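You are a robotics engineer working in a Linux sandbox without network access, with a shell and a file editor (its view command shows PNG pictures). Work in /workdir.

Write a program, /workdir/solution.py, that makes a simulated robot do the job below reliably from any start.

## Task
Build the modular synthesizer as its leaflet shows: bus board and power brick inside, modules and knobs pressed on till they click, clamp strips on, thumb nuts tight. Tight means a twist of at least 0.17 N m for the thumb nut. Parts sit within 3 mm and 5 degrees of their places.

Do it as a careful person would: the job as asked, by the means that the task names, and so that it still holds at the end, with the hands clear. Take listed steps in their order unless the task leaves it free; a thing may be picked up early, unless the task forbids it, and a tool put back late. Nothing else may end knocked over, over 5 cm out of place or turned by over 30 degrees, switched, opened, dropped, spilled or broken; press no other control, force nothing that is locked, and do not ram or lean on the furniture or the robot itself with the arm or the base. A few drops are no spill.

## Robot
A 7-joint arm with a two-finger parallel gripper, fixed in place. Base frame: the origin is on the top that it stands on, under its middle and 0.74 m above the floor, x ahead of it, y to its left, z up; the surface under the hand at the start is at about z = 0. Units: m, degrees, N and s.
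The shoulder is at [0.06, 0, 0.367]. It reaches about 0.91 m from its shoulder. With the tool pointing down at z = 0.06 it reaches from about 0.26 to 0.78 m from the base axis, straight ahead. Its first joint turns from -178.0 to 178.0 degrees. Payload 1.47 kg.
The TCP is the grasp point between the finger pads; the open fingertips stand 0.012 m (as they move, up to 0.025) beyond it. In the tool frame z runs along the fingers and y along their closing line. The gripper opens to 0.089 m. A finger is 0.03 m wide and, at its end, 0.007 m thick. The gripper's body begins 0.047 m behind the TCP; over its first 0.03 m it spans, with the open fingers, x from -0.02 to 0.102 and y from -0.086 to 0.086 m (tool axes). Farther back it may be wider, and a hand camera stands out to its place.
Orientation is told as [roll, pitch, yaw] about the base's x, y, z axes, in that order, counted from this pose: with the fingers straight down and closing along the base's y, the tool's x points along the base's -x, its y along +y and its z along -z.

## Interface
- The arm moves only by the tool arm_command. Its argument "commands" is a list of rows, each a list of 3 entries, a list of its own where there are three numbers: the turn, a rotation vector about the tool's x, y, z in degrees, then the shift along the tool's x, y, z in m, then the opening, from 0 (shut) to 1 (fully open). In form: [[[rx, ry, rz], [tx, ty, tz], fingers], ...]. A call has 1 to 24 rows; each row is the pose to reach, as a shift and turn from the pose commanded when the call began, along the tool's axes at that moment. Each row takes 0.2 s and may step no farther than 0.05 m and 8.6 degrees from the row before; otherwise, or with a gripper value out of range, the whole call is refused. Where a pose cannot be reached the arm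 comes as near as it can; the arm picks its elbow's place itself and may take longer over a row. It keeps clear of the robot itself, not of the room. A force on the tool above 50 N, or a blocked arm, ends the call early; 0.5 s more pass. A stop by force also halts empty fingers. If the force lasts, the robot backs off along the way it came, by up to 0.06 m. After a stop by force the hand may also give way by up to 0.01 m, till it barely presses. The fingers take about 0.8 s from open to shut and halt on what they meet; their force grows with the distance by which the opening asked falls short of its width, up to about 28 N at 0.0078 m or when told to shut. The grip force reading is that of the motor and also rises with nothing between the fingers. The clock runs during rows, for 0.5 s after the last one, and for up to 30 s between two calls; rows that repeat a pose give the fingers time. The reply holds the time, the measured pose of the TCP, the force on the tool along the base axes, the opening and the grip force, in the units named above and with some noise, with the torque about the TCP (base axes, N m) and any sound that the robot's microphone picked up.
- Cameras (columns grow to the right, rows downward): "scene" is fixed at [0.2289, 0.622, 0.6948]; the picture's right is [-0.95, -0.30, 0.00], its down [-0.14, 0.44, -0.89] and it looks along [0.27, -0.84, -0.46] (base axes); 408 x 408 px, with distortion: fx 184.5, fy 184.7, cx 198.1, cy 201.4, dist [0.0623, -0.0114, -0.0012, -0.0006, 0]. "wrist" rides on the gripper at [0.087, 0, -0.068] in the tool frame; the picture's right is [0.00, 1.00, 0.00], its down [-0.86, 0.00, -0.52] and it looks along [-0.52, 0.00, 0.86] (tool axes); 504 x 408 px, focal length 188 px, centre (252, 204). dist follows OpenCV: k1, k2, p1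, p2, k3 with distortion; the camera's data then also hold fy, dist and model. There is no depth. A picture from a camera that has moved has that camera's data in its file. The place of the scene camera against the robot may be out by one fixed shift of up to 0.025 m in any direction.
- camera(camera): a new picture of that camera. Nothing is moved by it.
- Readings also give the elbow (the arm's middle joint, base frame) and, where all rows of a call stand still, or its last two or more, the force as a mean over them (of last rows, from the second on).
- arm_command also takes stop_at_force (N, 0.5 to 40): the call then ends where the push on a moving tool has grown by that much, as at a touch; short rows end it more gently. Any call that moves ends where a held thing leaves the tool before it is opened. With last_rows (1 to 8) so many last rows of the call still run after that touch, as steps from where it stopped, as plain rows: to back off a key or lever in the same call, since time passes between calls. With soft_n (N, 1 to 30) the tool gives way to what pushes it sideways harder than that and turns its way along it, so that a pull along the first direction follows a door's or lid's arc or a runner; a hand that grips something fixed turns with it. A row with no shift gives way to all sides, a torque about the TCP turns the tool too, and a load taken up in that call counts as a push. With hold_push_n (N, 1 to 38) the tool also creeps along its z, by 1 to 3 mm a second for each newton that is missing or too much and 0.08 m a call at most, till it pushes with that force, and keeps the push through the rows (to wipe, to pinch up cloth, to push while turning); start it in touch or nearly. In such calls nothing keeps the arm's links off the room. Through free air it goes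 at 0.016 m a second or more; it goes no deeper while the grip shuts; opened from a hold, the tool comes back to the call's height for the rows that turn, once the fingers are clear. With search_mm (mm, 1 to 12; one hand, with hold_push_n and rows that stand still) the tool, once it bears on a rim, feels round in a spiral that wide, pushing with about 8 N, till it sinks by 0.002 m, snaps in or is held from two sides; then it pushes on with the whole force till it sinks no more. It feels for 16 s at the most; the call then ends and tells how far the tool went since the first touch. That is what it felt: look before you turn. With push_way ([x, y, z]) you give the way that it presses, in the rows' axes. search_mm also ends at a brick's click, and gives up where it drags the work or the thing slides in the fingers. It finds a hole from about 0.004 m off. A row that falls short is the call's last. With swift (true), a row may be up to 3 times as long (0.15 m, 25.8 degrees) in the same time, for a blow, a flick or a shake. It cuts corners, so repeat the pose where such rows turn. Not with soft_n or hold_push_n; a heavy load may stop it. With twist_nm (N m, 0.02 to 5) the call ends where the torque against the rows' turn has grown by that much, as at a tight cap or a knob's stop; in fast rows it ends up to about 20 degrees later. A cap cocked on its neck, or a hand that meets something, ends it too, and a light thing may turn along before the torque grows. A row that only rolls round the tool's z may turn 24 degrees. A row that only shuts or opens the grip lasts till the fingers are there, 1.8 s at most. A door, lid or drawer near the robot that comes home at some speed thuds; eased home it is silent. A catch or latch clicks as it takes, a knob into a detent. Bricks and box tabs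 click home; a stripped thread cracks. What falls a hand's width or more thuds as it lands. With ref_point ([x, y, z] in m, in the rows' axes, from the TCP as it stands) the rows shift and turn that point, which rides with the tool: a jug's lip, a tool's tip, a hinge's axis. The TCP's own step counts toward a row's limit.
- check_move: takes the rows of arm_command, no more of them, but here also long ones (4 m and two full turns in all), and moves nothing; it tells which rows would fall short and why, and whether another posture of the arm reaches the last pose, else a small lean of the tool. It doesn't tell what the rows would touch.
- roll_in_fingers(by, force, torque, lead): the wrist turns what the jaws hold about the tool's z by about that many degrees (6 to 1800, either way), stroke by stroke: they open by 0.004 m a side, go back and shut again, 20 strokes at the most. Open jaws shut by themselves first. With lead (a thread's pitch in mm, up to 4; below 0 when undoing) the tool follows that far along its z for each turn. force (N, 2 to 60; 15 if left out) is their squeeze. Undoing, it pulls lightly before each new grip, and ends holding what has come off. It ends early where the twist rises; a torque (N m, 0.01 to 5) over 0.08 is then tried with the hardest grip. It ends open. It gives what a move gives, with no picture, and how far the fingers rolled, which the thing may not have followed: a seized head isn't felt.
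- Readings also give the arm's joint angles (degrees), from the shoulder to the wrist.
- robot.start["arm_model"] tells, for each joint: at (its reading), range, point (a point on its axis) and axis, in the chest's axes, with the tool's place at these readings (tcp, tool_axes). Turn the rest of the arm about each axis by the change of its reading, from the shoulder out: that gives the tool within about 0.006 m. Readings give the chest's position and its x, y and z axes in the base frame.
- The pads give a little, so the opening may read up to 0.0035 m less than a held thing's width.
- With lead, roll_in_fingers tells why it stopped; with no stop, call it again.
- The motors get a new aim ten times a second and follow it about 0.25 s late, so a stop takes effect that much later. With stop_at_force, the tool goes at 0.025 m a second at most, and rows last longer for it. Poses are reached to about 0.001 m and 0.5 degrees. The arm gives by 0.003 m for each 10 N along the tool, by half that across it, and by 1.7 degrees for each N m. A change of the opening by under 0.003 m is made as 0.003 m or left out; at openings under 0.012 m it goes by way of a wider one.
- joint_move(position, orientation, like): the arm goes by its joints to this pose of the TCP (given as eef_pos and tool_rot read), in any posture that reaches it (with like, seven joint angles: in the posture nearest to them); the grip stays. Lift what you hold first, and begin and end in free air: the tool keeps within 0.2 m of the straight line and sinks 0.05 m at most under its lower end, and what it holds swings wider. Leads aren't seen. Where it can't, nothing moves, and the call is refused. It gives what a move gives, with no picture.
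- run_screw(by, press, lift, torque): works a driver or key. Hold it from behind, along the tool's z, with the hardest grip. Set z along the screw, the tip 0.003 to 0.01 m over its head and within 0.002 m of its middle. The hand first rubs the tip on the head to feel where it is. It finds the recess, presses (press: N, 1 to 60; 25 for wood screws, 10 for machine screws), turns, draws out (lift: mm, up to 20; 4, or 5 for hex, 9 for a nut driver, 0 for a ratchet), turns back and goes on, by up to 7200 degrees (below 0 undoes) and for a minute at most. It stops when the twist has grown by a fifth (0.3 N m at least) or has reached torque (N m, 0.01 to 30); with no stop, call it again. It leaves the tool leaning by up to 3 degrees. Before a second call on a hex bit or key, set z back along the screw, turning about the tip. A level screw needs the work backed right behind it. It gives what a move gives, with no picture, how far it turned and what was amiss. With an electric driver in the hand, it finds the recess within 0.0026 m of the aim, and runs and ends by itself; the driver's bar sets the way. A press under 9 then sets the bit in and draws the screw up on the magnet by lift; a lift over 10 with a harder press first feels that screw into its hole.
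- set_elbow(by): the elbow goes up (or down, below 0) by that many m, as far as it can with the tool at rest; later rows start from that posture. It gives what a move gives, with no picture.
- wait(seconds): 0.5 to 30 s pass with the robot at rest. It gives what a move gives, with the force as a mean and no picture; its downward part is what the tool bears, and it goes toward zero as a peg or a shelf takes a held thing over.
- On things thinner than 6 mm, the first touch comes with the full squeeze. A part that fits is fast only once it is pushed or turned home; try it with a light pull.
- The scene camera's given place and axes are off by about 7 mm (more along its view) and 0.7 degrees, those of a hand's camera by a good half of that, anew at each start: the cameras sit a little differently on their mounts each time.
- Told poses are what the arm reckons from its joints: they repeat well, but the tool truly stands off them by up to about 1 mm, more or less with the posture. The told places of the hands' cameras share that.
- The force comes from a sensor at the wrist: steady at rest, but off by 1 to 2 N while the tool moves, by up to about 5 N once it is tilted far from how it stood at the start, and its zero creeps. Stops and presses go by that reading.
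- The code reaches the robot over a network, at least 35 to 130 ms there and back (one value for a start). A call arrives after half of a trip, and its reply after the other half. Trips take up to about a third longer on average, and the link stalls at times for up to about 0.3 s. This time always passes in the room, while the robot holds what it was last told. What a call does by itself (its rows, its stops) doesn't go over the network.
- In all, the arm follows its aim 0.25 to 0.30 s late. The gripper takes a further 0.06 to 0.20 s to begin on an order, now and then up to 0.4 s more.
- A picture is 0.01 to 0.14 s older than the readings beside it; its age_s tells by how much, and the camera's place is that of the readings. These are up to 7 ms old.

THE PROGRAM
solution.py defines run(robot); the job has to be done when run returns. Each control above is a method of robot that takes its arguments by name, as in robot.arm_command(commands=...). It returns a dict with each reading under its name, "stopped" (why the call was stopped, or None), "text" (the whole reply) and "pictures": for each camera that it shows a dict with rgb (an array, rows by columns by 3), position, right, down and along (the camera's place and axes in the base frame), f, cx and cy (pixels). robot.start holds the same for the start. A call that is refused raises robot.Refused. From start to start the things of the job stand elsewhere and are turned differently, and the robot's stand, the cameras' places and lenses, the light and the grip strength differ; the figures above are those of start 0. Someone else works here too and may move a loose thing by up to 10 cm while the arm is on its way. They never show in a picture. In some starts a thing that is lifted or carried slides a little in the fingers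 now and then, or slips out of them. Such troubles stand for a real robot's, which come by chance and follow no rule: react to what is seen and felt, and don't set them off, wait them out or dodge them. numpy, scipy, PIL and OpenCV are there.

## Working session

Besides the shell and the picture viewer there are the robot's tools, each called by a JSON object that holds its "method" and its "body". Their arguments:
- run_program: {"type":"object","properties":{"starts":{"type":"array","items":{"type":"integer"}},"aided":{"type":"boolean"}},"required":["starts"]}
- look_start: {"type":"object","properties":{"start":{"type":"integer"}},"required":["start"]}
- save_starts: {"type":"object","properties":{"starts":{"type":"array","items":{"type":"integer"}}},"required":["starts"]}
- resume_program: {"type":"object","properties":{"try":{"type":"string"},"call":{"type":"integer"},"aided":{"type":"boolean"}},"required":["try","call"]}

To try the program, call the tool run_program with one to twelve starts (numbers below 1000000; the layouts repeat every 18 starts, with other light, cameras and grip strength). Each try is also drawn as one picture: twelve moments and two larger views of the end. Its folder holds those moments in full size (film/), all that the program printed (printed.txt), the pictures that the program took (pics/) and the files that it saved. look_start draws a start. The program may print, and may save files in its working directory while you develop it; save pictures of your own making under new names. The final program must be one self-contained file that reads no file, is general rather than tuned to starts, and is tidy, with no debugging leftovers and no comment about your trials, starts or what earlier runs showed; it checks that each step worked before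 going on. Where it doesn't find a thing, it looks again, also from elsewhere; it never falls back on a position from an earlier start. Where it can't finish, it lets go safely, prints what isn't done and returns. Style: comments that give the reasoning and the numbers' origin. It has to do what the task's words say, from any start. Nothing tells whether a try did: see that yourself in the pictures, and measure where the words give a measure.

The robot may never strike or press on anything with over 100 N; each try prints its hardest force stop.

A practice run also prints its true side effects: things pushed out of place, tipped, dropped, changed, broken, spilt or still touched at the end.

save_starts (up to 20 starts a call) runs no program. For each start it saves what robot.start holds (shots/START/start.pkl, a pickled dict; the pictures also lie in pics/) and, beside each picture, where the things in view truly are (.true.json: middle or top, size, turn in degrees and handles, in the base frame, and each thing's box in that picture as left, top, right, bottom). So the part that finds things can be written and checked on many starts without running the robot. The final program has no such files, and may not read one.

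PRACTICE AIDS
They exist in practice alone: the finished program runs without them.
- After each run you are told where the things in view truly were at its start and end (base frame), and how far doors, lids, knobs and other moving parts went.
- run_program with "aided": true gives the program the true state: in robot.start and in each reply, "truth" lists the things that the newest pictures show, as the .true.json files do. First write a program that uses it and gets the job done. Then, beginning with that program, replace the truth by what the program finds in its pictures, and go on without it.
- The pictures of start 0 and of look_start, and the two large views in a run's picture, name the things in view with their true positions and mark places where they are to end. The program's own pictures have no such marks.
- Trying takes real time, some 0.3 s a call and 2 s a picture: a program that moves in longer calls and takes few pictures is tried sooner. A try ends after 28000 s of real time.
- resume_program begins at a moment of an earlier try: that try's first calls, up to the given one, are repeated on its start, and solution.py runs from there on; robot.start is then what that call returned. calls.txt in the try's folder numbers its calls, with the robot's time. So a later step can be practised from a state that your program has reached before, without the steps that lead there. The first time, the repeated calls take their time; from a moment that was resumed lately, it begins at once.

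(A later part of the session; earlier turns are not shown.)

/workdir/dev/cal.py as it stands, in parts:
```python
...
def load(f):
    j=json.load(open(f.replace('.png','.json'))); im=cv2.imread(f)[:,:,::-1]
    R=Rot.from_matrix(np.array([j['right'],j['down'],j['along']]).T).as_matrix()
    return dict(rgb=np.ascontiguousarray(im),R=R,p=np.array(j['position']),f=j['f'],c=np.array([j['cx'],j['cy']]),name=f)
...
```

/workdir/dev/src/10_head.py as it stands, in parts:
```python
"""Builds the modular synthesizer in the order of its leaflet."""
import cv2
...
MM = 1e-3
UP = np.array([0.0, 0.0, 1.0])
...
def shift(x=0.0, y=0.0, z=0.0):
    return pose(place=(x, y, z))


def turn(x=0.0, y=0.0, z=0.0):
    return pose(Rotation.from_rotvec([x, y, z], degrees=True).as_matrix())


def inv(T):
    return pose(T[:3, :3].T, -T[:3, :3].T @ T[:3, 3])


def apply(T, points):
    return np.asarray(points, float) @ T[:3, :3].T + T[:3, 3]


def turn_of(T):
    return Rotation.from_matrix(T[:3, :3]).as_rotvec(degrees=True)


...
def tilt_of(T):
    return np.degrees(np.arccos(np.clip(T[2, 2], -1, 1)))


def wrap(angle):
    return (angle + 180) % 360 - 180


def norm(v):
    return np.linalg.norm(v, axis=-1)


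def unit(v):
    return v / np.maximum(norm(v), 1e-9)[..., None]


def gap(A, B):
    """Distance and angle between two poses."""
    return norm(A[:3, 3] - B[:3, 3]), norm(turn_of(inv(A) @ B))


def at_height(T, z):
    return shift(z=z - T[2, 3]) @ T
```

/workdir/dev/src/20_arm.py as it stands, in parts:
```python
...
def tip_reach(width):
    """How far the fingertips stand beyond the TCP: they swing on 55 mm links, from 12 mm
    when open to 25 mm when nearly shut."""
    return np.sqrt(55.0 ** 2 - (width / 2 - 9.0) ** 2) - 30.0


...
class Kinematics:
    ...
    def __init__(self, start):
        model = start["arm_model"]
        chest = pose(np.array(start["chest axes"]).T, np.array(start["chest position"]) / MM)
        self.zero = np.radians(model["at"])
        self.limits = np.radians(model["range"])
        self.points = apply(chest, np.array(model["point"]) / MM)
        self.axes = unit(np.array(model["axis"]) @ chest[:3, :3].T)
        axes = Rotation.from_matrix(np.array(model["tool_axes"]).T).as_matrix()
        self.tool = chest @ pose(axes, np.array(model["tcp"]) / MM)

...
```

View /workdir/v/a.png

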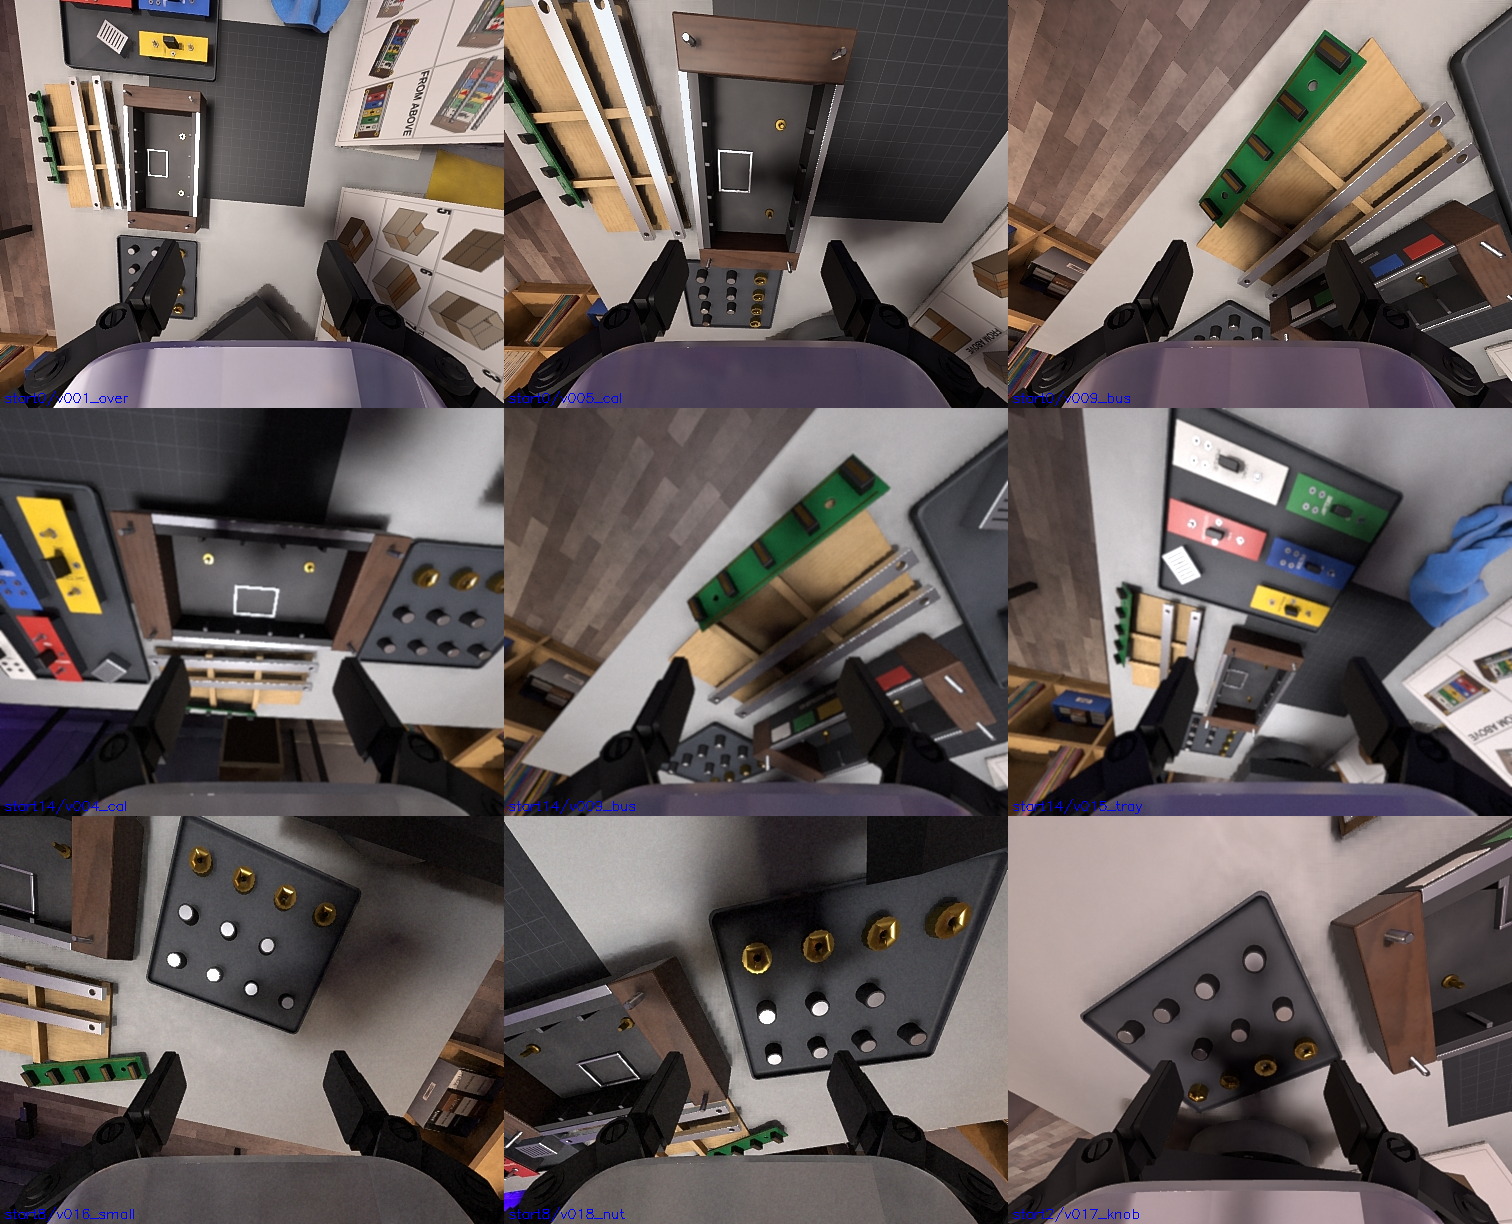

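```bash
cd /workdir; cat > dev/src/30_vision.py <<'EOF'

# ----------------------------------------------------------------------------------------------
# Seeing: wire models of the things are matched to the edges in the hand camera's pictures
# ----------------------------------------------------------------------------------------------

# What changes on stepping over an edge into a thing, as weights on relative red, green and blue.
# Weights that sum to zero see a hue and are blind to shadows.
ANY = (0, 0, 0)
BRIGHTER = (0.58, 0.58, 0.58)
DARKER = (-0.58, -0.58, -0.58)
GREENER = (-1.0, 1.2, -0.2)
GOLDEN = (0.7, 0.5, -1.2)

# Middle and half width of the hue in degrees, then the least and most saturation.
COLOURS = {"red": (0, 16, 0.22, 1), "yellow": (47, 12, 0.42, 1), "blue": (221, 18, 0.33, 1),
           "green": (140, 32, 0.27, 1), "brass": (42, 20, 0.42, 1), "walnut": (15, 24, 0.2, 0.75),
           "grey": (0, 180, 0, 0.3)}


def has_colour(rgb, name):
    hue, width, least, most = COLOURS[name]
    hsv = cv2.cvtColor(rgb.reshape(-1, 1, 3), cv2.COLOR_RGB2HSV).reshape(rgb.shape)
    return (np.abs(wrap(hsv[..., 0] - hue)) <= width) & (hsv[..., 1] >= least) & (hsv[..., 1] <= most)


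def box(x, y, z):
    """A block as its least and greatest corner. A single number stands for plus and minus that."""
    return np.array([(-v, v) if np.isscalar(v) else sorted(v) for v in (x, y, z)], float).T


def blocked(eye, points, blocks):
    """Which points lie behind one of the blocks, seen from the eye."""
    if not len(blocks):
        return np.zeros(len(points), bool)
    ray = (points - eye)[:, None, None, :]
    t = (np.asarray(blocks) - eye) / np.where(np.abs(ray) < 1e-9, 1e-9, ray)
    enter, leave = t.min(2).max(2), t.max(2).min(2)
    return ((enter < leave) & (enter < 1) & (leave > 0)).any(1)


def gripper_blocks(width, margin=0.0):
    """The gripper's bulk in the tool frame: fingers, their knuckles and the body."""
    tip, half = tip_reach(width), width / 2
    blocks = [box((-40, 22), 60, (-140, -47))]
    for side in (-1, 1):
        blocks += [box(15, (side * half, side * (half + 11)), (tip - 38, tip)),
                   box(17, (side * half, side * (half + 26)), (tip - 50, tip - 36)),
                   box(19, (side * half, side * (half + 42)), (-60, tip - 48))]
    return np.array(blocks) + np.array([[-margin], [margin]])


class Shape:
    """Wire model of a thing, with its origin under its middle.

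    Every edge sample is a row of seven vectors: its place, the edge's direction, the way into
    the thing, the colour key, the normals of the two faces that meet there, and a last one whose
    first entry says that the edge shows only where it is part of the outline."""

    def __init__(self, top, symmetry):
        self.top = top              # height of the face that is searched for
        self.symmetry = symmetry    # the turn after which it looks the same; 0 if round
        self.samples = np.zeros((0, 7, 3))
        self.blocks, self.barrels, self.paints = [], [], []

    def _add(self, place, along, inward, key, face, other, outline=False):
        rows = np.broadcast_arrays(place, along, inward, key, face, other, (outline, 0, 0))
        self.samples = np.concatenate([self.samples, np.stack(rows, 1)])

    def edge(self, a, b, inward, key=ANY, face=UP, other=UP, outline=False, spacing=4.0):
        a, b = np.array(a, float), np.array(b, float)
        count = max(2, round(norm(b - a) / spacing))
        s = np.linspace(1.5, norm(b - a) - 1.5, count)[:, None]
        self._add(a + s * unit(b - a), unit(b - a), inward, key, face, other, outline)

    def rectangle(self, x, y, z, key=ANY, face=UP, **style):
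        (x0, y0, _), (x1, y1, _) = box(x, y, 0)
        corners = np.array([(x0, y0, z), (x1, y0, z), (x1, y1, z), (x0, y1, z)])
        for a, b in zip(corners, np.roll(corners, -1, 0)):
            inward = np.cross(UP, unit(b - a))
            self.edge(a, b, inward + 0.5 * (UP - face), key, face, -inward, **style)

    def cuboid(self, x, y, z, key, spacing=4.0):
        """A block that shows only by its outline."""
        (x0, y0, z0), (x1, y1, z1) = block = box(x, y, z)
        self.blocks.append(block)
        self.rectangle(x, y, z1, key, outline=True, spacing=spacing)
        self.rectangle(x, y, z0, key, -UP, outline=True, spacing=spacing)
        for px, sx in ((x0, -1), (x1, 1)):
            for py, sy in ((y0, -1), (y1, 1)):
                self.edge((px, py, z0), (px, py, z1), (-sx, -sy, 0), key, (sx, 0, 0), (0, sy, 0), True, spacing)

    def ring(self, x, y, z, radius, key=ANY, face=UP, taper=None, count=12):
        """A circle on a face or, with the taper of the wall that ends in it, a barrel's rim."""
        angle = np.arange(count) * 2 * np.pi / count
        out = np.stack([np.cos(angle), np.sin(angle), 0 * angle], 1)
        wall = face if taper is None else out + taper * UP
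        inward = -out if taper is None else -out - face
        self._add((x, y, z) + radius * out, np.cross(UP, out), inward, key, face, wall, taper is not None)

    def barrel(self, height, foot, head, key):
        taper = (foot - head) / height
        self.barrels.append((height, foot, taper, key))
        self.ring(0, 0, 0, foot, key, -UP, taper, 24)
        self.ring(0, 0, height, head, key, UP, taper, 24)

    def paint(self, colour, xs, ys, z):
        self.paints.append((colour, np.array([(x, y, z) for x in xs for y in ys], float)))

    def seen_from(self, eye):
        """The edge samples that an eye at this place, in the thing's frame, can see."""
        rows = self.samples
        facing = (rows[:, 4:6] * (eye - rows[:, :1])).sum(2) > 0
        rows = rows[np.where(rows[:, 6, 0] > 0, facing[:, 0] != facing[:, 1], facing.any(1))]
        rows = rows[~blocked(eye, rows[:, 0], [b + [[0.4], [-0.4]] for b in self.blocks]), :4]
        for height, foot, taper, key in self.barrels:
            cosine = (foot - taper * eye[2]) / max(norm(eye[:2]), 1e-6)
            if abs(cosine) < 1:
                for angle in np.arctan2(eye[1], eye[0]) + np.array([-1, 1]) * np.arccos(cosine):
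                    out = np.array([np.cos(angle), np.sin(angle), 0])
                    side = [[(foot - taper * z) * out + z * UP, unit(UP - taper * out), -out, key]
                            for z in np.linspace(2, height - 2, 5)]
                    rows = np.concatenate([rows, side])
        return rows


class Camera:
    """How the hand camera truly sits against its told pose; found by calibration."""

    def __init__(self):
        self.error = np.eye(4)


class View:
    """One picture of the hand camera, with the tool's pose and opening at that moment."""

    def __init__(self, picture, camera, tool, width):
        self.image = np.asarray(picture["rgb"], np.float32)
        self.camera, self.tool, self.width = camera, tool, width
        axes = np.array([picture[name] for name in ("right", "down", "along")]).T
        self.told = pose(Rotation.from_matrix(axes).as_matrix(), np.array(picture["position"]) / MM)
        self.focal = picture["f"]
        self.centre = np.array([picture["cx"], picture["cy"]]) - 0.5    # pixel 0 spans 0 to 1
        self.cover = []     # pairs of pose and blocks: other things that hide part of the view

    @property
    def pose(self):
        return self.told @ self.camera.error

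    def project(self, points, T=np.eye(4)):
        q = apply(inv(self.pose) @ T, points)
        return self.centre + self.focal * q[..., :2] / np.maximum(q[..., 2:], 1.0)

    def sample(self, pixels):
        grid = pixels.reshape(len(pixels), -1, 2).astype(np.float32)
        colours = cv2.remap(self.image, grid, None, cv2.INTER_CUBIC, borderMode=cv2.BORDER_REPLICATE)
        return np.clip(colours, 0, 255).reshape(pixels.shape[:-1] + (3,))

    def shows(self, points, T=np.eye(4)):
        """Which points are inside the picture and not behind the gripper or other cover."""
        pixels = self.project(points, T)
        seen = ((pixels > 3) & (pixels < np.array(self.image.shape[1::-1]) - 4)).all(1)
        for frame, blocks in [(self.tool, gripper_blocks(self.width, 0.5))] + self.cover:
            eye = apply(inv(frame), self.pose[:3, 3])
            seen[seen] = ~blocked(eye, apply(inv(frame) @ T, points[seen]), blocks)
        return seen

    def edges(self, shape, T, reach):
        """Looks for each visible model edge within `reach` pixels along its normal. Gives the
        model points, their normals in the picture, the pixels found and how clear each edge is."""
        rows = shape.seen_from(apply(inv(T), self.pose[:3, 3]))
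        rows = rows[self.shows(rows[:, 0], T)]
        if not len(rows):
            return np.zeros((0, 3)), np.zeros((0, 2)), np.zeros((0, 2)), np.zeros(0)
        points, keys = rows[:, 0], rows[:, 3]
        pixels = self.project(points, T)
        along = unit(self.project(points + rows[:, 1], T) - pixels)
        normal = along[:, ::-1] * (1, -1)
        normal *= np.sign(((self.project(points + rows[:, 2], T) - pixels) * normal).sum(1))[:, None]
        s = np.arange(-np.ceil(2 * reach) - 3, np.ceil(2 * reach) + 4) / 2
        lines = pixels[:, None] + s[:, None] * normal[:, None]
        profile = sum(self.sample(lines + k * along[:, None]) for k in (-1.2, 0, 1.2)) / 3
        # Dividing by the local colour makes an edge in shadow count as much as one in the light;
        # the 15 grey levels keep the grain of black surfaces from counting.
        slope = (profile[:, 3:] - profile[:, :-3]) / (profile.mean(1, keepdims=True) + 15)
        s = (s[3:] + s[:-3]) / 2
        strength = np.where(keys.any(1)[:, None], (slope * keys[:, None]).sum(2), norm(slope))
        left, mid, right = strength[:, :-2], strength[:, 1:-1], strength[:, 2:]
        peak = np.where((mid >= left) & (mid > right), np.maximum(mid, 0), 0)
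        best = (np.sqrt(peak) * np.exp(-(s[1:-1] / reach) ** 2)).argmax(1)
        pick = np.arange(len(best)), best
        bend = np.maximum(2 * mid[pick] - left[pick] - right[pick], 1e-6)
        offset = s[1:-1][best] + 0.25 * np.clip((right[pick] - left[pick]) / bend, -1, 1)
        clear = peak[pick] ** 2 / (peak[pick] ** 2 + 0.1 ** 2)
        return points, normal, pixels + offset[:, None] * normal, clear

    def support(self, shape, T):
        """From 0 to 1: how well the picture bears out the shape at this pose."""
        points, _, found, clear = self.edges(shape, T, 2.0)
        if len(points) < 12:
            return 0.0
        score = np.mean(clear * np.exp(-(norm(found - self.project(points, T)) / 1.1) ** 4))
        eye = apply(inv(T), self.pose[:3, 3])
        for colour, spots in shape.paints:
            spots = spots[self.shows(spots, T) & ~blocked(eye, spots + 0.5 * UP, shape.blocks)]
            if len(spots):
                score *= min(1.0, has_colour(self.sample(self.project(spots, T)), colour).mean() / 0.6)
        return score

    def plan(self, T, half, step):
        """The plane z = 0 of the frame T as if seen square on, and which of it is in sight."""
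        x, y = (np.arange(-round(h / step), round(h / step) + 1) * step for h in half)
        points = np.stack(np.broadcast_arrays(x[None], y[:, None], 0.0), 2)
        coarse = points[::3, ::3]
        seen = self.shows(coarse.reshape(-1, 3), T).reshape(coarse.shape[:2]).astype(np.float32)
        seen = cv2.resize(seen, points.shape[1::-1]) > 0.99
        return self.sample(self.project(points, T)), seen, points


def nudge(change):
    return shift(*change[:3]) @ turn(*change[3:])


def fit(views, shape, T, slack, reach=3.0, camera=None):
    """Refines the pose T to match the edges in all views. `slack` holds how far it may be off
    along and about its own axes. With a camera, that camera's error is fitted along with it."""
    slack = np.r_[slack, (6, 6, 6, 0.7, 0.7, 0.7) if camera else ()]    # the mount's told scatter
    probes = np.eye(6) * 0.01
    change = np.zeros(len(slack))
    for span in np.r_[np.geomspace(reach, 1.5, 4 + int(reach)), 1.5, 1.5]:
        matches = [(view, *view.edges(shape, T, span)) for view in views]
        rows, misses, weights = [], [], []
        for view, points, normal, found, clear in matches:
            pixels = view.project(points, T)
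            frames = [T @ nudge(probe) for probe in probes]
            if camera:
                frames += [view.pose @ nudge(-probe) @ inv(view.pose) @ T for probe in probes]
            rows.append(np.stack([((view.project(points, F) - pixels) * normal).sum(1) for F in frames], 1) / 0.01)
            misses.append(((found - pixels) * normal).sum(1))
            weights.append(clear)
        J, miss, clear = np.concatenate(rows), np.concatenate(misses), np.concatenate(weights)
        step = np.zeros(len(slack))
        for scale in span * np.array([0.8, 0.5, 0.35]):
            weight = clear / (1 + ((miss - J @ step) / scale) ** 2) / scale ** 2
            step = np.linalg.solve(J.T * weight @ J + np.diag(slack ** -2.0),
                                   J.T @ (weight * miss) - change / slack ** 2)
        change += step
        T = T @ nudge(step[:6])
        if camera:
            camera.error = camera.error @ nudge(step[6:])
    return T


def sightings(view, shape, centre, radius, rest, count):
    """Poses near `centre` at which the shape might lie as it does at the pose `rest`, best first.

    The picture is mapped on the level of the shape's upper edges. There those edges are a rigid
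    pattern, so all places are tried at once by correlation, for one turn after the other."""
    rows = shape.seen_from(apply(inv(rest), 1e5 * UP + (1, 2, 0)))
    points, along, inward = apply(rest, rows[:, 0]), rows[:, 1] @ rest[:3, :3].T, rows[:, 2] @ rest[:3, :3].T
    level = apply(rest, shape.top * UP)[2]
    keep = (np.abs(points[:, 2] - level) < 2.5 + 20 * np.sin(np.radians(tilt_of(rest)))) & (np.abs(along[:, 2]) < 0.8)
    points, keys = points[keep, :2], rows[keep, 3]
    normal = unit(along[keep, 1::-1] * (1, -1))
    normal *= np.sign((normal * inward[keep, :2]).sum(1))[:, None]
    size = norm(points).max()
    step = max((view.pose[2, 3] - level) / view.focal, size / 60, (radius + size) / 220)
    image, seen, grid = view.plan(shift(centre[0], centre[1], level), [radius + size] * 2, step)
    smooth = cv2.GaussianBlur(image, (0, 0), 0.7)
    scale = seen[..., None] / (cv2.GaussianBlur(image, (0, 0), 2.5) + 15)
    slope = (cv2.Sobel(smooth, -1, 1, 0) + 1j * cv2.Sobel(smooth, -1, 0, 1)) * scale / 4
    # Gradients are complex numbers. Squared, they no longer tell which side is the brighter.
    fields = []
    for key in np.unique(keys, axis=0):
        field = slope @ key if key.any() else (slope ** 2).sum(2)
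        field = field / (np.abs(field) + (0.12 if key.any() else 0.12 ** 2))
        mine = (keys == key).all(1)
        fields.append((cv2.GaussianBlur(np.dstack([field.real, field.imag]).astype(np.float32), (0, 0), 0.8),
                       points[mine] @ (1, 1j), normal[mine] @ (1, 1j), 1 if key.any() else 2))
    paints = [(has_colour(smooth, colour) & seen, apply(rest, spots)[:, :2] @ (1, 1j))
              for colour, spots in shape.paints]

    def correlate(field, places, weights):
        half = int(size / step) + 2
        kernel = np.zeros((2 * half + 1, 2 * half + 1), np.float32)
        index = np.clip(np.round(np.array([places.imag, places.real]) / step).astype(int), -half, half) + half
        np.add.at(kernel, tuple(index), weights)
        return cv2.filter2D(field.astype(np.float32), -1, kernel, borderType=cv2.BORDER_CONSTANT)

    best, best_yaw = np.zeros(seen.shape), np.zeros(seen.shape)
    period = shape.symmetry if tilt_of(rest) < 1 else 360
    for yaw in np.arange(0, max(period, 1e-3), np.degrees(2.2 * step / size)):
        spin, score = np.exp(1j * np.radians(yaw)), 0
        for field, places, normals, power in fields:
            wanted = (normals * spin) ** power / len(points)
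            score += correlate(field[..., 0], places * spin, wanted.real)
            score += correlate(field[..., 1], places * spin, wanted.imag)
        for mask, spots in paints:
            score *= np.minimum(1, correlate(mask, spots * spin, 1 / len(spots)) / 0.6)
        best_yaw[score > best] = yaw
        best = np.maximum(best, score)
    best[norm(grid) > radius] = 0
    found = []
    while len(found) < count and best.max() > 0.08:
        at = np.unravel_index(best.argmax(), best.shape)
        found.append(shift(*(grid[at][:2] + centre[:2])) @ turn(z=best_yaw[at]) @ rest)
        best[norm(grid - grid[at]) < 12] = 0
    return found
EOF
cat > dev/vt.py <<'EOF'
import glob,pickle,time,json,sys
for _f in sorted(glob.glob('/workdir/dev/src/[0-4]*.py')): exec(compile(open(_f).read(),_f,'exec'))
np.set_printoptions(precision=2, suppress=True, linewidth=200)
def loadv(f,cam):
    d=pickle.load(open(f,'rb')); p=dict(d['pic']); p['rgb']=cv2.imdecode(p['rgb'],1)
    v=View(p,cam,d['tool'],d['width']); v.tag=d['tag']; v.truth=d.get('truth'); v.file=f; v.extra=d; return v
def loadrun(run,cam=None):
    cam=cam or Camera(); return [loadv(f,cam) for f in sorted(glob.glob(run+'/v[0-9]*.pkl'))],cam
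def truth(start):
    tr={}
    for t in json.load(open(f'/workdir/shots/{start%18}/pics/000_scene.true.json'))['things']:
        tr.setdefault(t['name'].split()[0],[]).append(shift(*np.array(t['centre'])*1000)@turn(z=t['yaw'])@shift(z=-t['size'][2]*500))
    return tr
def draw(v,items,sc=3,crop=None,gam=1.4):
    im=cv2.resize((255*(v.image/255)**(1/gam)).astype(np.uint8),None,fx=sc,fy=sc,interpolation=cv2.INTER_CUBIC)
    for shape,T in items:
        P,n,f,c=v.edges(shape,T,2.0); u=v.project(P,T)
        for a,b,k in zip(u,f,c):
            good=k>0.5 and norm(a-b)<1
            cv2.circle(im,tuple(np.round(((a+0.5)*sc-0.5)*8).astype(int)),8,(0,255,255) if good else (255,0,255),-1,cv2.LINE_AA,3)
    if crop:
        c=(v.project(np.array([0,0,items[0][0].top/2]),items[0][1])*sc).astype(int); im=cv2.getRectSubPix(im,crop,tuple(map(float,c)))
    return im
def sheet(ims,cols,out='/workdir/v/a.png'):
    w=max(i.shape[1] for i in ims); h=max(i.shape[0] for i in ims); M=np.zeros((h*((len(ims)+cols-1)//cols),w*cols,3),np.uint8)
    for k,i in enumerate(ims): M[h*(k//cols):h*(k//cols)+i.shape[0],w*(k%cols):w*(k%cols)+i.shape[1]]=i
    cv2.imwrite(out,M[:,:,::-1])
def geofit(make,g,obs,names,prior=1.5,iters=4):
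    """fit geometry numbers g[names] of make(g) on obs=[(views,T,slack,cam)], alternating with poses"""
    g=dict(g); g0=dict(g)
    for it in range(iters):
        S=make(g); A=[];B=[]; Sd=[make({**g,n:g[n]+0.002}) for n in names]; H=np.eye(len(names))/prior**2; r=-np.array([g[n]-g0[n] for n in names])/prior**2
        for k,(views,T,slack,cam) in enumerate(obs):
            T=fit(views,S,T,slack,2.5,cam); obs[k]=(views,T,slack,cam); Js=[];ms=[];ws=[]
            for v in views:
                P,n,f,c=v.edges(S,T,2.0); u=v.project(P,T); m=((f-u)*n).sum(1); eye=apply(inv(T),v.pose[:3,3])
                cols=[]
                for D in Sd:
                    Q=D.seen_from(eye)[:,0]; d=norm(P[:,None]-Q[None]); Q=Q[d.argmin(1)]; Q=np.where(d.min(1)[:,None]<0.02,Q,P)
                    cols.append(((v.project(Q,T)-u)*n).sum(1)/0.002)
                for p in np.eye(6)*.01: cols.append(((v.project(P,T@nudge(p))-u)*n).sum(1)/.01)
                Js.append(np.stack(cols,1)); ms.append(m); ws.append(c/(1+(m/0.5)**2)/0.25)
            J,m,w=map(np.concatenate,(Js,ms,ws)); N=len(names); F=J.T*w@J; b=J.T@(w*m); F[N:,N:]+=np.diag(np.array(slack,float)**-2)
            K=F[:N,N:]@np.linalg.inv(F[N:,N:]); H+=F[:N,:N]-K@F[N:,:N]; r+=b[:N]-K@b[N:]
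        st=np.linalg.solve(H,r)
        for n,s in zip(names,st): g[n]=round(float(g[n]+s),2)
    return g
EOF
cat > /tmp/t.py <<'EOF'
exec(open('/workdir/dev/vt.py').read())
def make(g):
    S=Shape(50,360)
    for s in (-1,1):
        S.rectangle((s*g['xi'],s*g['xo']),g['y'],g['top']); S.blocks.append(box((s*g['xi'],s*g['xo']),g['y'],(0,g['top'])))
        S.blocks.append(box(102,(s*g['wi'],s*g['ry']),(0,g['wz']))); S.blocks.append(box(102,(s*g['ri'],s*g['ry']),(0,g['rz'])))
        S.edge((-100,s*g['ri'],g['rz']),(100,s*g['ri'],g['rz']),(0,s,0),BRIGHTER,spacing=6)
        S.edge((-100,s*g['ry'],g['rz']),(100,s*g['ry'],g['rz']),(0,-s,0),spacing=6)
        S.edge((-100,s*g['wi'],g['wz']),(100,s*g['wi'],g['wz']),(0,s,0),BRIGHTER,spacing=6)
        S.edge((s*g['fx'],-52,g['fz']),(s*g['fx'],52,g['fz']),(-s,0,0),spacing=6)
        S.ring(s*g['px'],g['py'],g['pz'],g['pr'],GOLDEN)
        for t in (-1,1): S.ring(s*g['sx'],t*g['sy'],g['sz'],g['sr'],count=8)
    S.rectangle(g['bx']+g['bw'],(g['bc']-g['by']-g['bw'],g['bc']+g['by']+g['bw']),g['bz'],BRIGHTER)
    S.rectangle(g['bx'],(g['bc']-g['by'],g['bc']+g['by']),g['bz'],DARKER)
    S.paint('walnut',(-130,-112,112,130),(-40,-20,0,20,40),50)
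    return S
g=dict(xi=102,xo=140,y=72,top=50,wi=56,ry=72.5,wz=48,ri=65.5,rz=50,fx=102,fz=8,px=61,py=26,pz=13,pr=6,sx=123,sy=58,sz=68,sr=2.8,bx=26,by=19,bw=3,bc=-26,bz=12)
S=make(g); obs=[]
for s in (0,2,8,14):
    V,cam=loadrun(f'runs/007_start{s}'); C=truth(s)['synthesizer'][0]
    t=time.time(); H=sightings(V[0],S,np.array([400,-250,0]),350,np.eye(4),3); print(time.time()-t,[(gap(h,C)) for h in H])
    T=fit(V[:1],S,H[0],(20,20,10,1,1,5),4); print(gap(T,C),V[0].support(S,T))
    T=fit(V[:3],S,T,(20,20,1,.1,.1,5),4,cam); print(cam.error[:3,3],[round(v.support(S,T),2) for v in V[:8]])
    T=fit(V[:8],S,T,(20,20,1,.1,.1,5),8,cam); print(cam.error[:3,3],[round(v.support(S,T),2) for v in V[:8]])
    T=fit(V[3:8],S,at_height(T,0),(20,20,1,.1,.1,5),3,cam); print(cam.error[:3,3],turn_of(cam.error),(inv(C)@T)[:3,3],turn_of(inv(C)@T),[round(v.support(S,T),2) for v in V[:8]])
    obs.append((V[3:8],T,(20,20,.05,.05,.05,5),cam))
obs=[(v,at_height(T,0),s,c) for v,T,s,c in obs]
g=geofit(make,g,obs,list(g),iters=6); print(g)
S=make(g)
for v,T,_,c in obs: print(c.error[:3,3],turn_of(c.error),T[:3,3],[round(x.support(S,T),2) for x in v])
pickle.dump({s:(o[3].error,o[1]) for s,o in zip((0,2,8,14),obs)},open('dev/cal007.pkl','wb'))
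sheet([draw(obs[k][0][j],[(S,obs[k][1])],2,(760,560)) for k,j in ((0,0),(1,3),(2,4),(3,1))],2)
EOF
python3 /tmp/t.py
```

```text
9.325723886489868 [(np.float64(3.5514831846793116), np.float64(179.8732126780472)), (np.float64(16.9387223891434), np.float64(0.5459040759667864)), (np.float64(11.100323502993557), np.float64(179.8732126780472))]
(np.float64(9.311395791909227), np.float64(179.8063690141861)) 0.7639762743188302
[ 0.37 -3.25 -2.57] [np.float64(0.76), np.float64(0.75), np.float64(0.79), np.float64(0.37), np.float64(0.36), np.float64(0.45), np.float64(0.33), np.float64(0.29)]
[-0.97 -1.89 -7.64] [np.float64(0.74), np.float64(0.75), np.float64(0.79), np.float64(0.66), np.float64(0.68), np.float64(0.72), np.float64(0.67), np.float64(0.64)]
[ 0.06 -0.98 -8.24] [ 0.43  0.18 -0.35] [ 0.49 -0.68 -2.37] [  -0.01   -0.19 -179.99] [np.float64(0.69), np.float64(0.7), np.float64(0.5), np.float64(0.64), np.float64(0.68), np.float64(0.71), np.float64(0.7), np.float64(0.65)]
9.010730981826782 [(np.float64(4.313906285615848), np.float64(178.8732126780472)), (np.float64(18.754120724869214), np.float64(178.8732126780472)), (np.float64(83.70256505275292), np.float64(1.6467493247798222))]
(np.float64(4.038841374987103), np.float64(179.3481321846343)) 0.7444641187882999
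[ 1.24 -1.59 -1.93] [np.float64(0.74), np.float64(0.74), np.float64(0.72), np.float64(0.5), np.float64(0.4), np.float64(0.49), np.float64(0.34), np.float64(0.44)]
[ 4.05 -2.69 -0.91] [np.float64(0.74), np.float64(0.74), np.float64(0.74), np.float64(0.64), np.float64(0.66), np.float64(0.69), np.float64(0.67), np.float64(0.64)]
[ 4.5  -3.04 -0.98] [-0.27 -0.09  0.06] [-0.14 -0.69 -1.83] [   0.18   -0.21 -179.6 ] [np.float64(0.73), np.float64(0.7), np.float64(0.61), np.float64(0.63), np.float64(0.68), np.float64(0.69), np.float64(0.68), np.float64(0.64)]
8.230969905853271 [(np.float64(5.192315675976406), np.float64(0.33634569895982047)), (np.float64(22.541592900170894), np.float64(0.33634569895982047)), (np.float64(18.090341235339327), np.float64(2.437190947772836))]
(np.float64(7.386134967368089), np.float64(0.48584284995324994)) 0.9237938005925601
[-1.77  1.83  0.58] [np.float64(0.92), np.float64(0.9), np.float64(0.9), np.float64(0.71), np.float64(0.68), np.float64(0.48), np.float64(0.82), np.float64(0.42)]
[-1.1   2.94 -4.7 ] [np.float64(0.92), np.float64(0.89), np.float64(0.9), np.float64(0.8), np.float64(0.87), np.float64(0.88), np.float64(0.86), np.float64(0.83)]
[-1.04  3.19 -3.88] [ 0.45 -0.17  0.54] [-0.21 -0.97 -2.36] [-0.36  0.03 -0.16] [np.float64(0.89), np.float64(0.88), np.float64(0.85), np.float64(0.79), np.float64(0.87), np.float64(0.89), np.float64(0.85), np.float64(0.84)]
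8.052664756774902 [(np.float64(8.315698053547862), np.float64(0.33634569895982047)), (np.float64(15.990650326057517), np.float64(0.33634569895982047)), (np.float64(17.002095962513135), np.float64(0.33634569895982047))]
(np.float64(9.601309168757407), np.float64(0.39598479328561115)) 0.8099193891603103
[-1.37 -5.2  -2.65] [np.float64(0.8), np.float64(0.74), np.float64(0.75), np.float64(0.43), np.float64(0.45), np.float64(0.3), np.float64(0.19), np.float64(0.28)]
[-5.5  -3.62 -0.85] [np.float64(0.81), np.float64(0.75), np.float64(0.71), np.float64(0.71), np.float64(0.74), np.float64(0.8), np.float64(0.74), np.float64(0.72)]
[-5.3  -3.69 -0.33] [ 0.42 -0.29  0.05] [-1.41 -0.4  -2.04] [-0.2   0.19 -0.14] [np.float64(0.8), np.float64(0.73), np.float64(0.76), np.float64(0.71), np.float64(0.74), np.float64(0.8), np.float64(0.75), np.float64(0.73)]
{'xi': 102.82, 'xo': 139.59, 'y': 72.17, 'top': 49.67, 'wi': 56.06, 'ry': 72.58, 'wz': 47.87, 'ri': 65.17, 'rz': 49.86, 'fx': 102.39, 'fz': 9.43, 'px': 61.1, 'py': 26.03, 'pz': 11.65, 'pr': 6.69, 'sx': 122.04, 'sy': 57.96, 'sz': 68.21, 'sr': 2.02, 'bx': 25.46, 'by': 18.52, 'bw': 3.15, 'bc': -26.2, 'bz': 13.83}
[-0.21 -0.15 -9.74] [ 0.39  0.33 -0.52] [ 474.12 -162.43   -0.28] [np.float64(0.71), np.float64(0.74), np.float64(0.76), np.float64(0.76), np.float64(0.72)]
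[ 4.22 -1.81 -2.37] [-0.12  0.03 -0.06] [ 440.51 -120.74   -0.3 ] [np.float64(0.72), np.float64(0.74), np.float64(0.73), np.float64(0.76), np.float64(0.71)]
[-1.12  3.9  -5.58] [ 0.37 -0.08  0.31] [ 220.64 -400.43   -0.25] [np.float64(0.92), np.float64(0.92), np.float64(0.94), np.float64(0.95), np.float64(0.92)]
[-5.27 -3.09 -1.61] [ 0.34 -0.25 -0.15] [ 220.13 -351.54   -0.2 ] [np.float64(0.85), np.float64(0.86), np.float64(0.87), np.float64(0.85), np.float64(0.85)]
```

View /workdir/v/a.png

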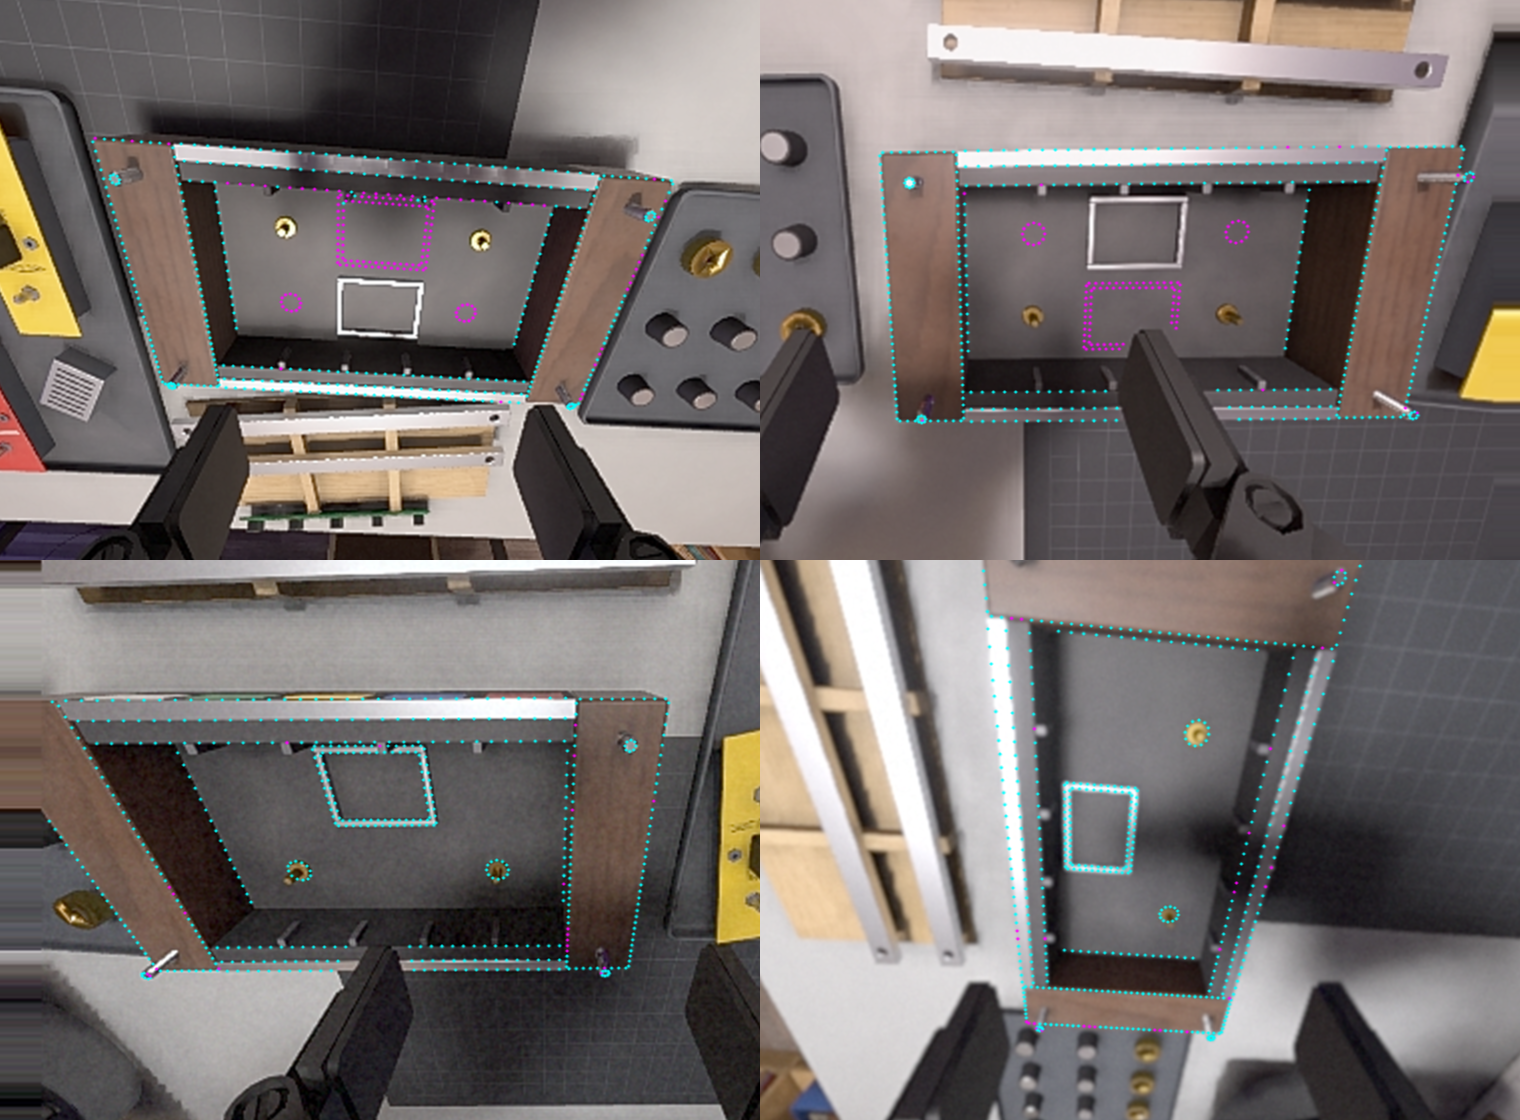

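```bash
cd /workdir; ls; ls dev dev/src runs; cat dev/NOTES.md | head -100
```

```text
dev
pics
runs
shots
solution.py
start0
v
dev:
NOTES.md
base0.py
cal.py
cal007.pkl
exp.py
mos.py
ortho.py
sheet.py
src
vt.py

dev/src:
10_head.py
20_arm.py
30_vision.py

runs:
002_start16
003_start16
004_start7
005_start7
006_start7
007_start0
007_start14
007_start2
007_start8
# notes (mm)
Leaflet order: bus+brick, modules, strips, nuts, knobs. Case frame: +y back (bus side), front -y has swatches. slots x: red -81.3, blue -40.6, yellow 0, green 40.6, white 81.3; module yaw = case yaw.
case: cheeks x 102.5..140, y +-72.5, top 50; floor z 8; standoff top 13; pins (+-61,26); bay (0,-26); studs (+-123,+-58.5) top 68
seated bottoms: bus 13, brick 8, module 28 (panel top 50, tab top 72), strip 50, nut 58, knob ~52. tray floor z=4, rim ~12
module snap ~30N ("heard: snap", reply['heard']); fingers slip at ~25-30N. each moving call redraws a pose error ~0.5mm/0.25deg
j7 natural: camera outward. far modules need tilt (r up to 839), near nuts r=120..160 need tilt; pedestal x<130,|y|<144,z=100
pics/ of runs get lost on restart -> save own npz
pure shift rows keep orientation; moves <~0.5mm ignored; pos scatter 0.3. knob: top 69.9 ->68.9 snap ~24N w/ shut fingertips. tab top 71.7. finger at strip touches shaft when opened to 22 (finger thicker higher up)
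```

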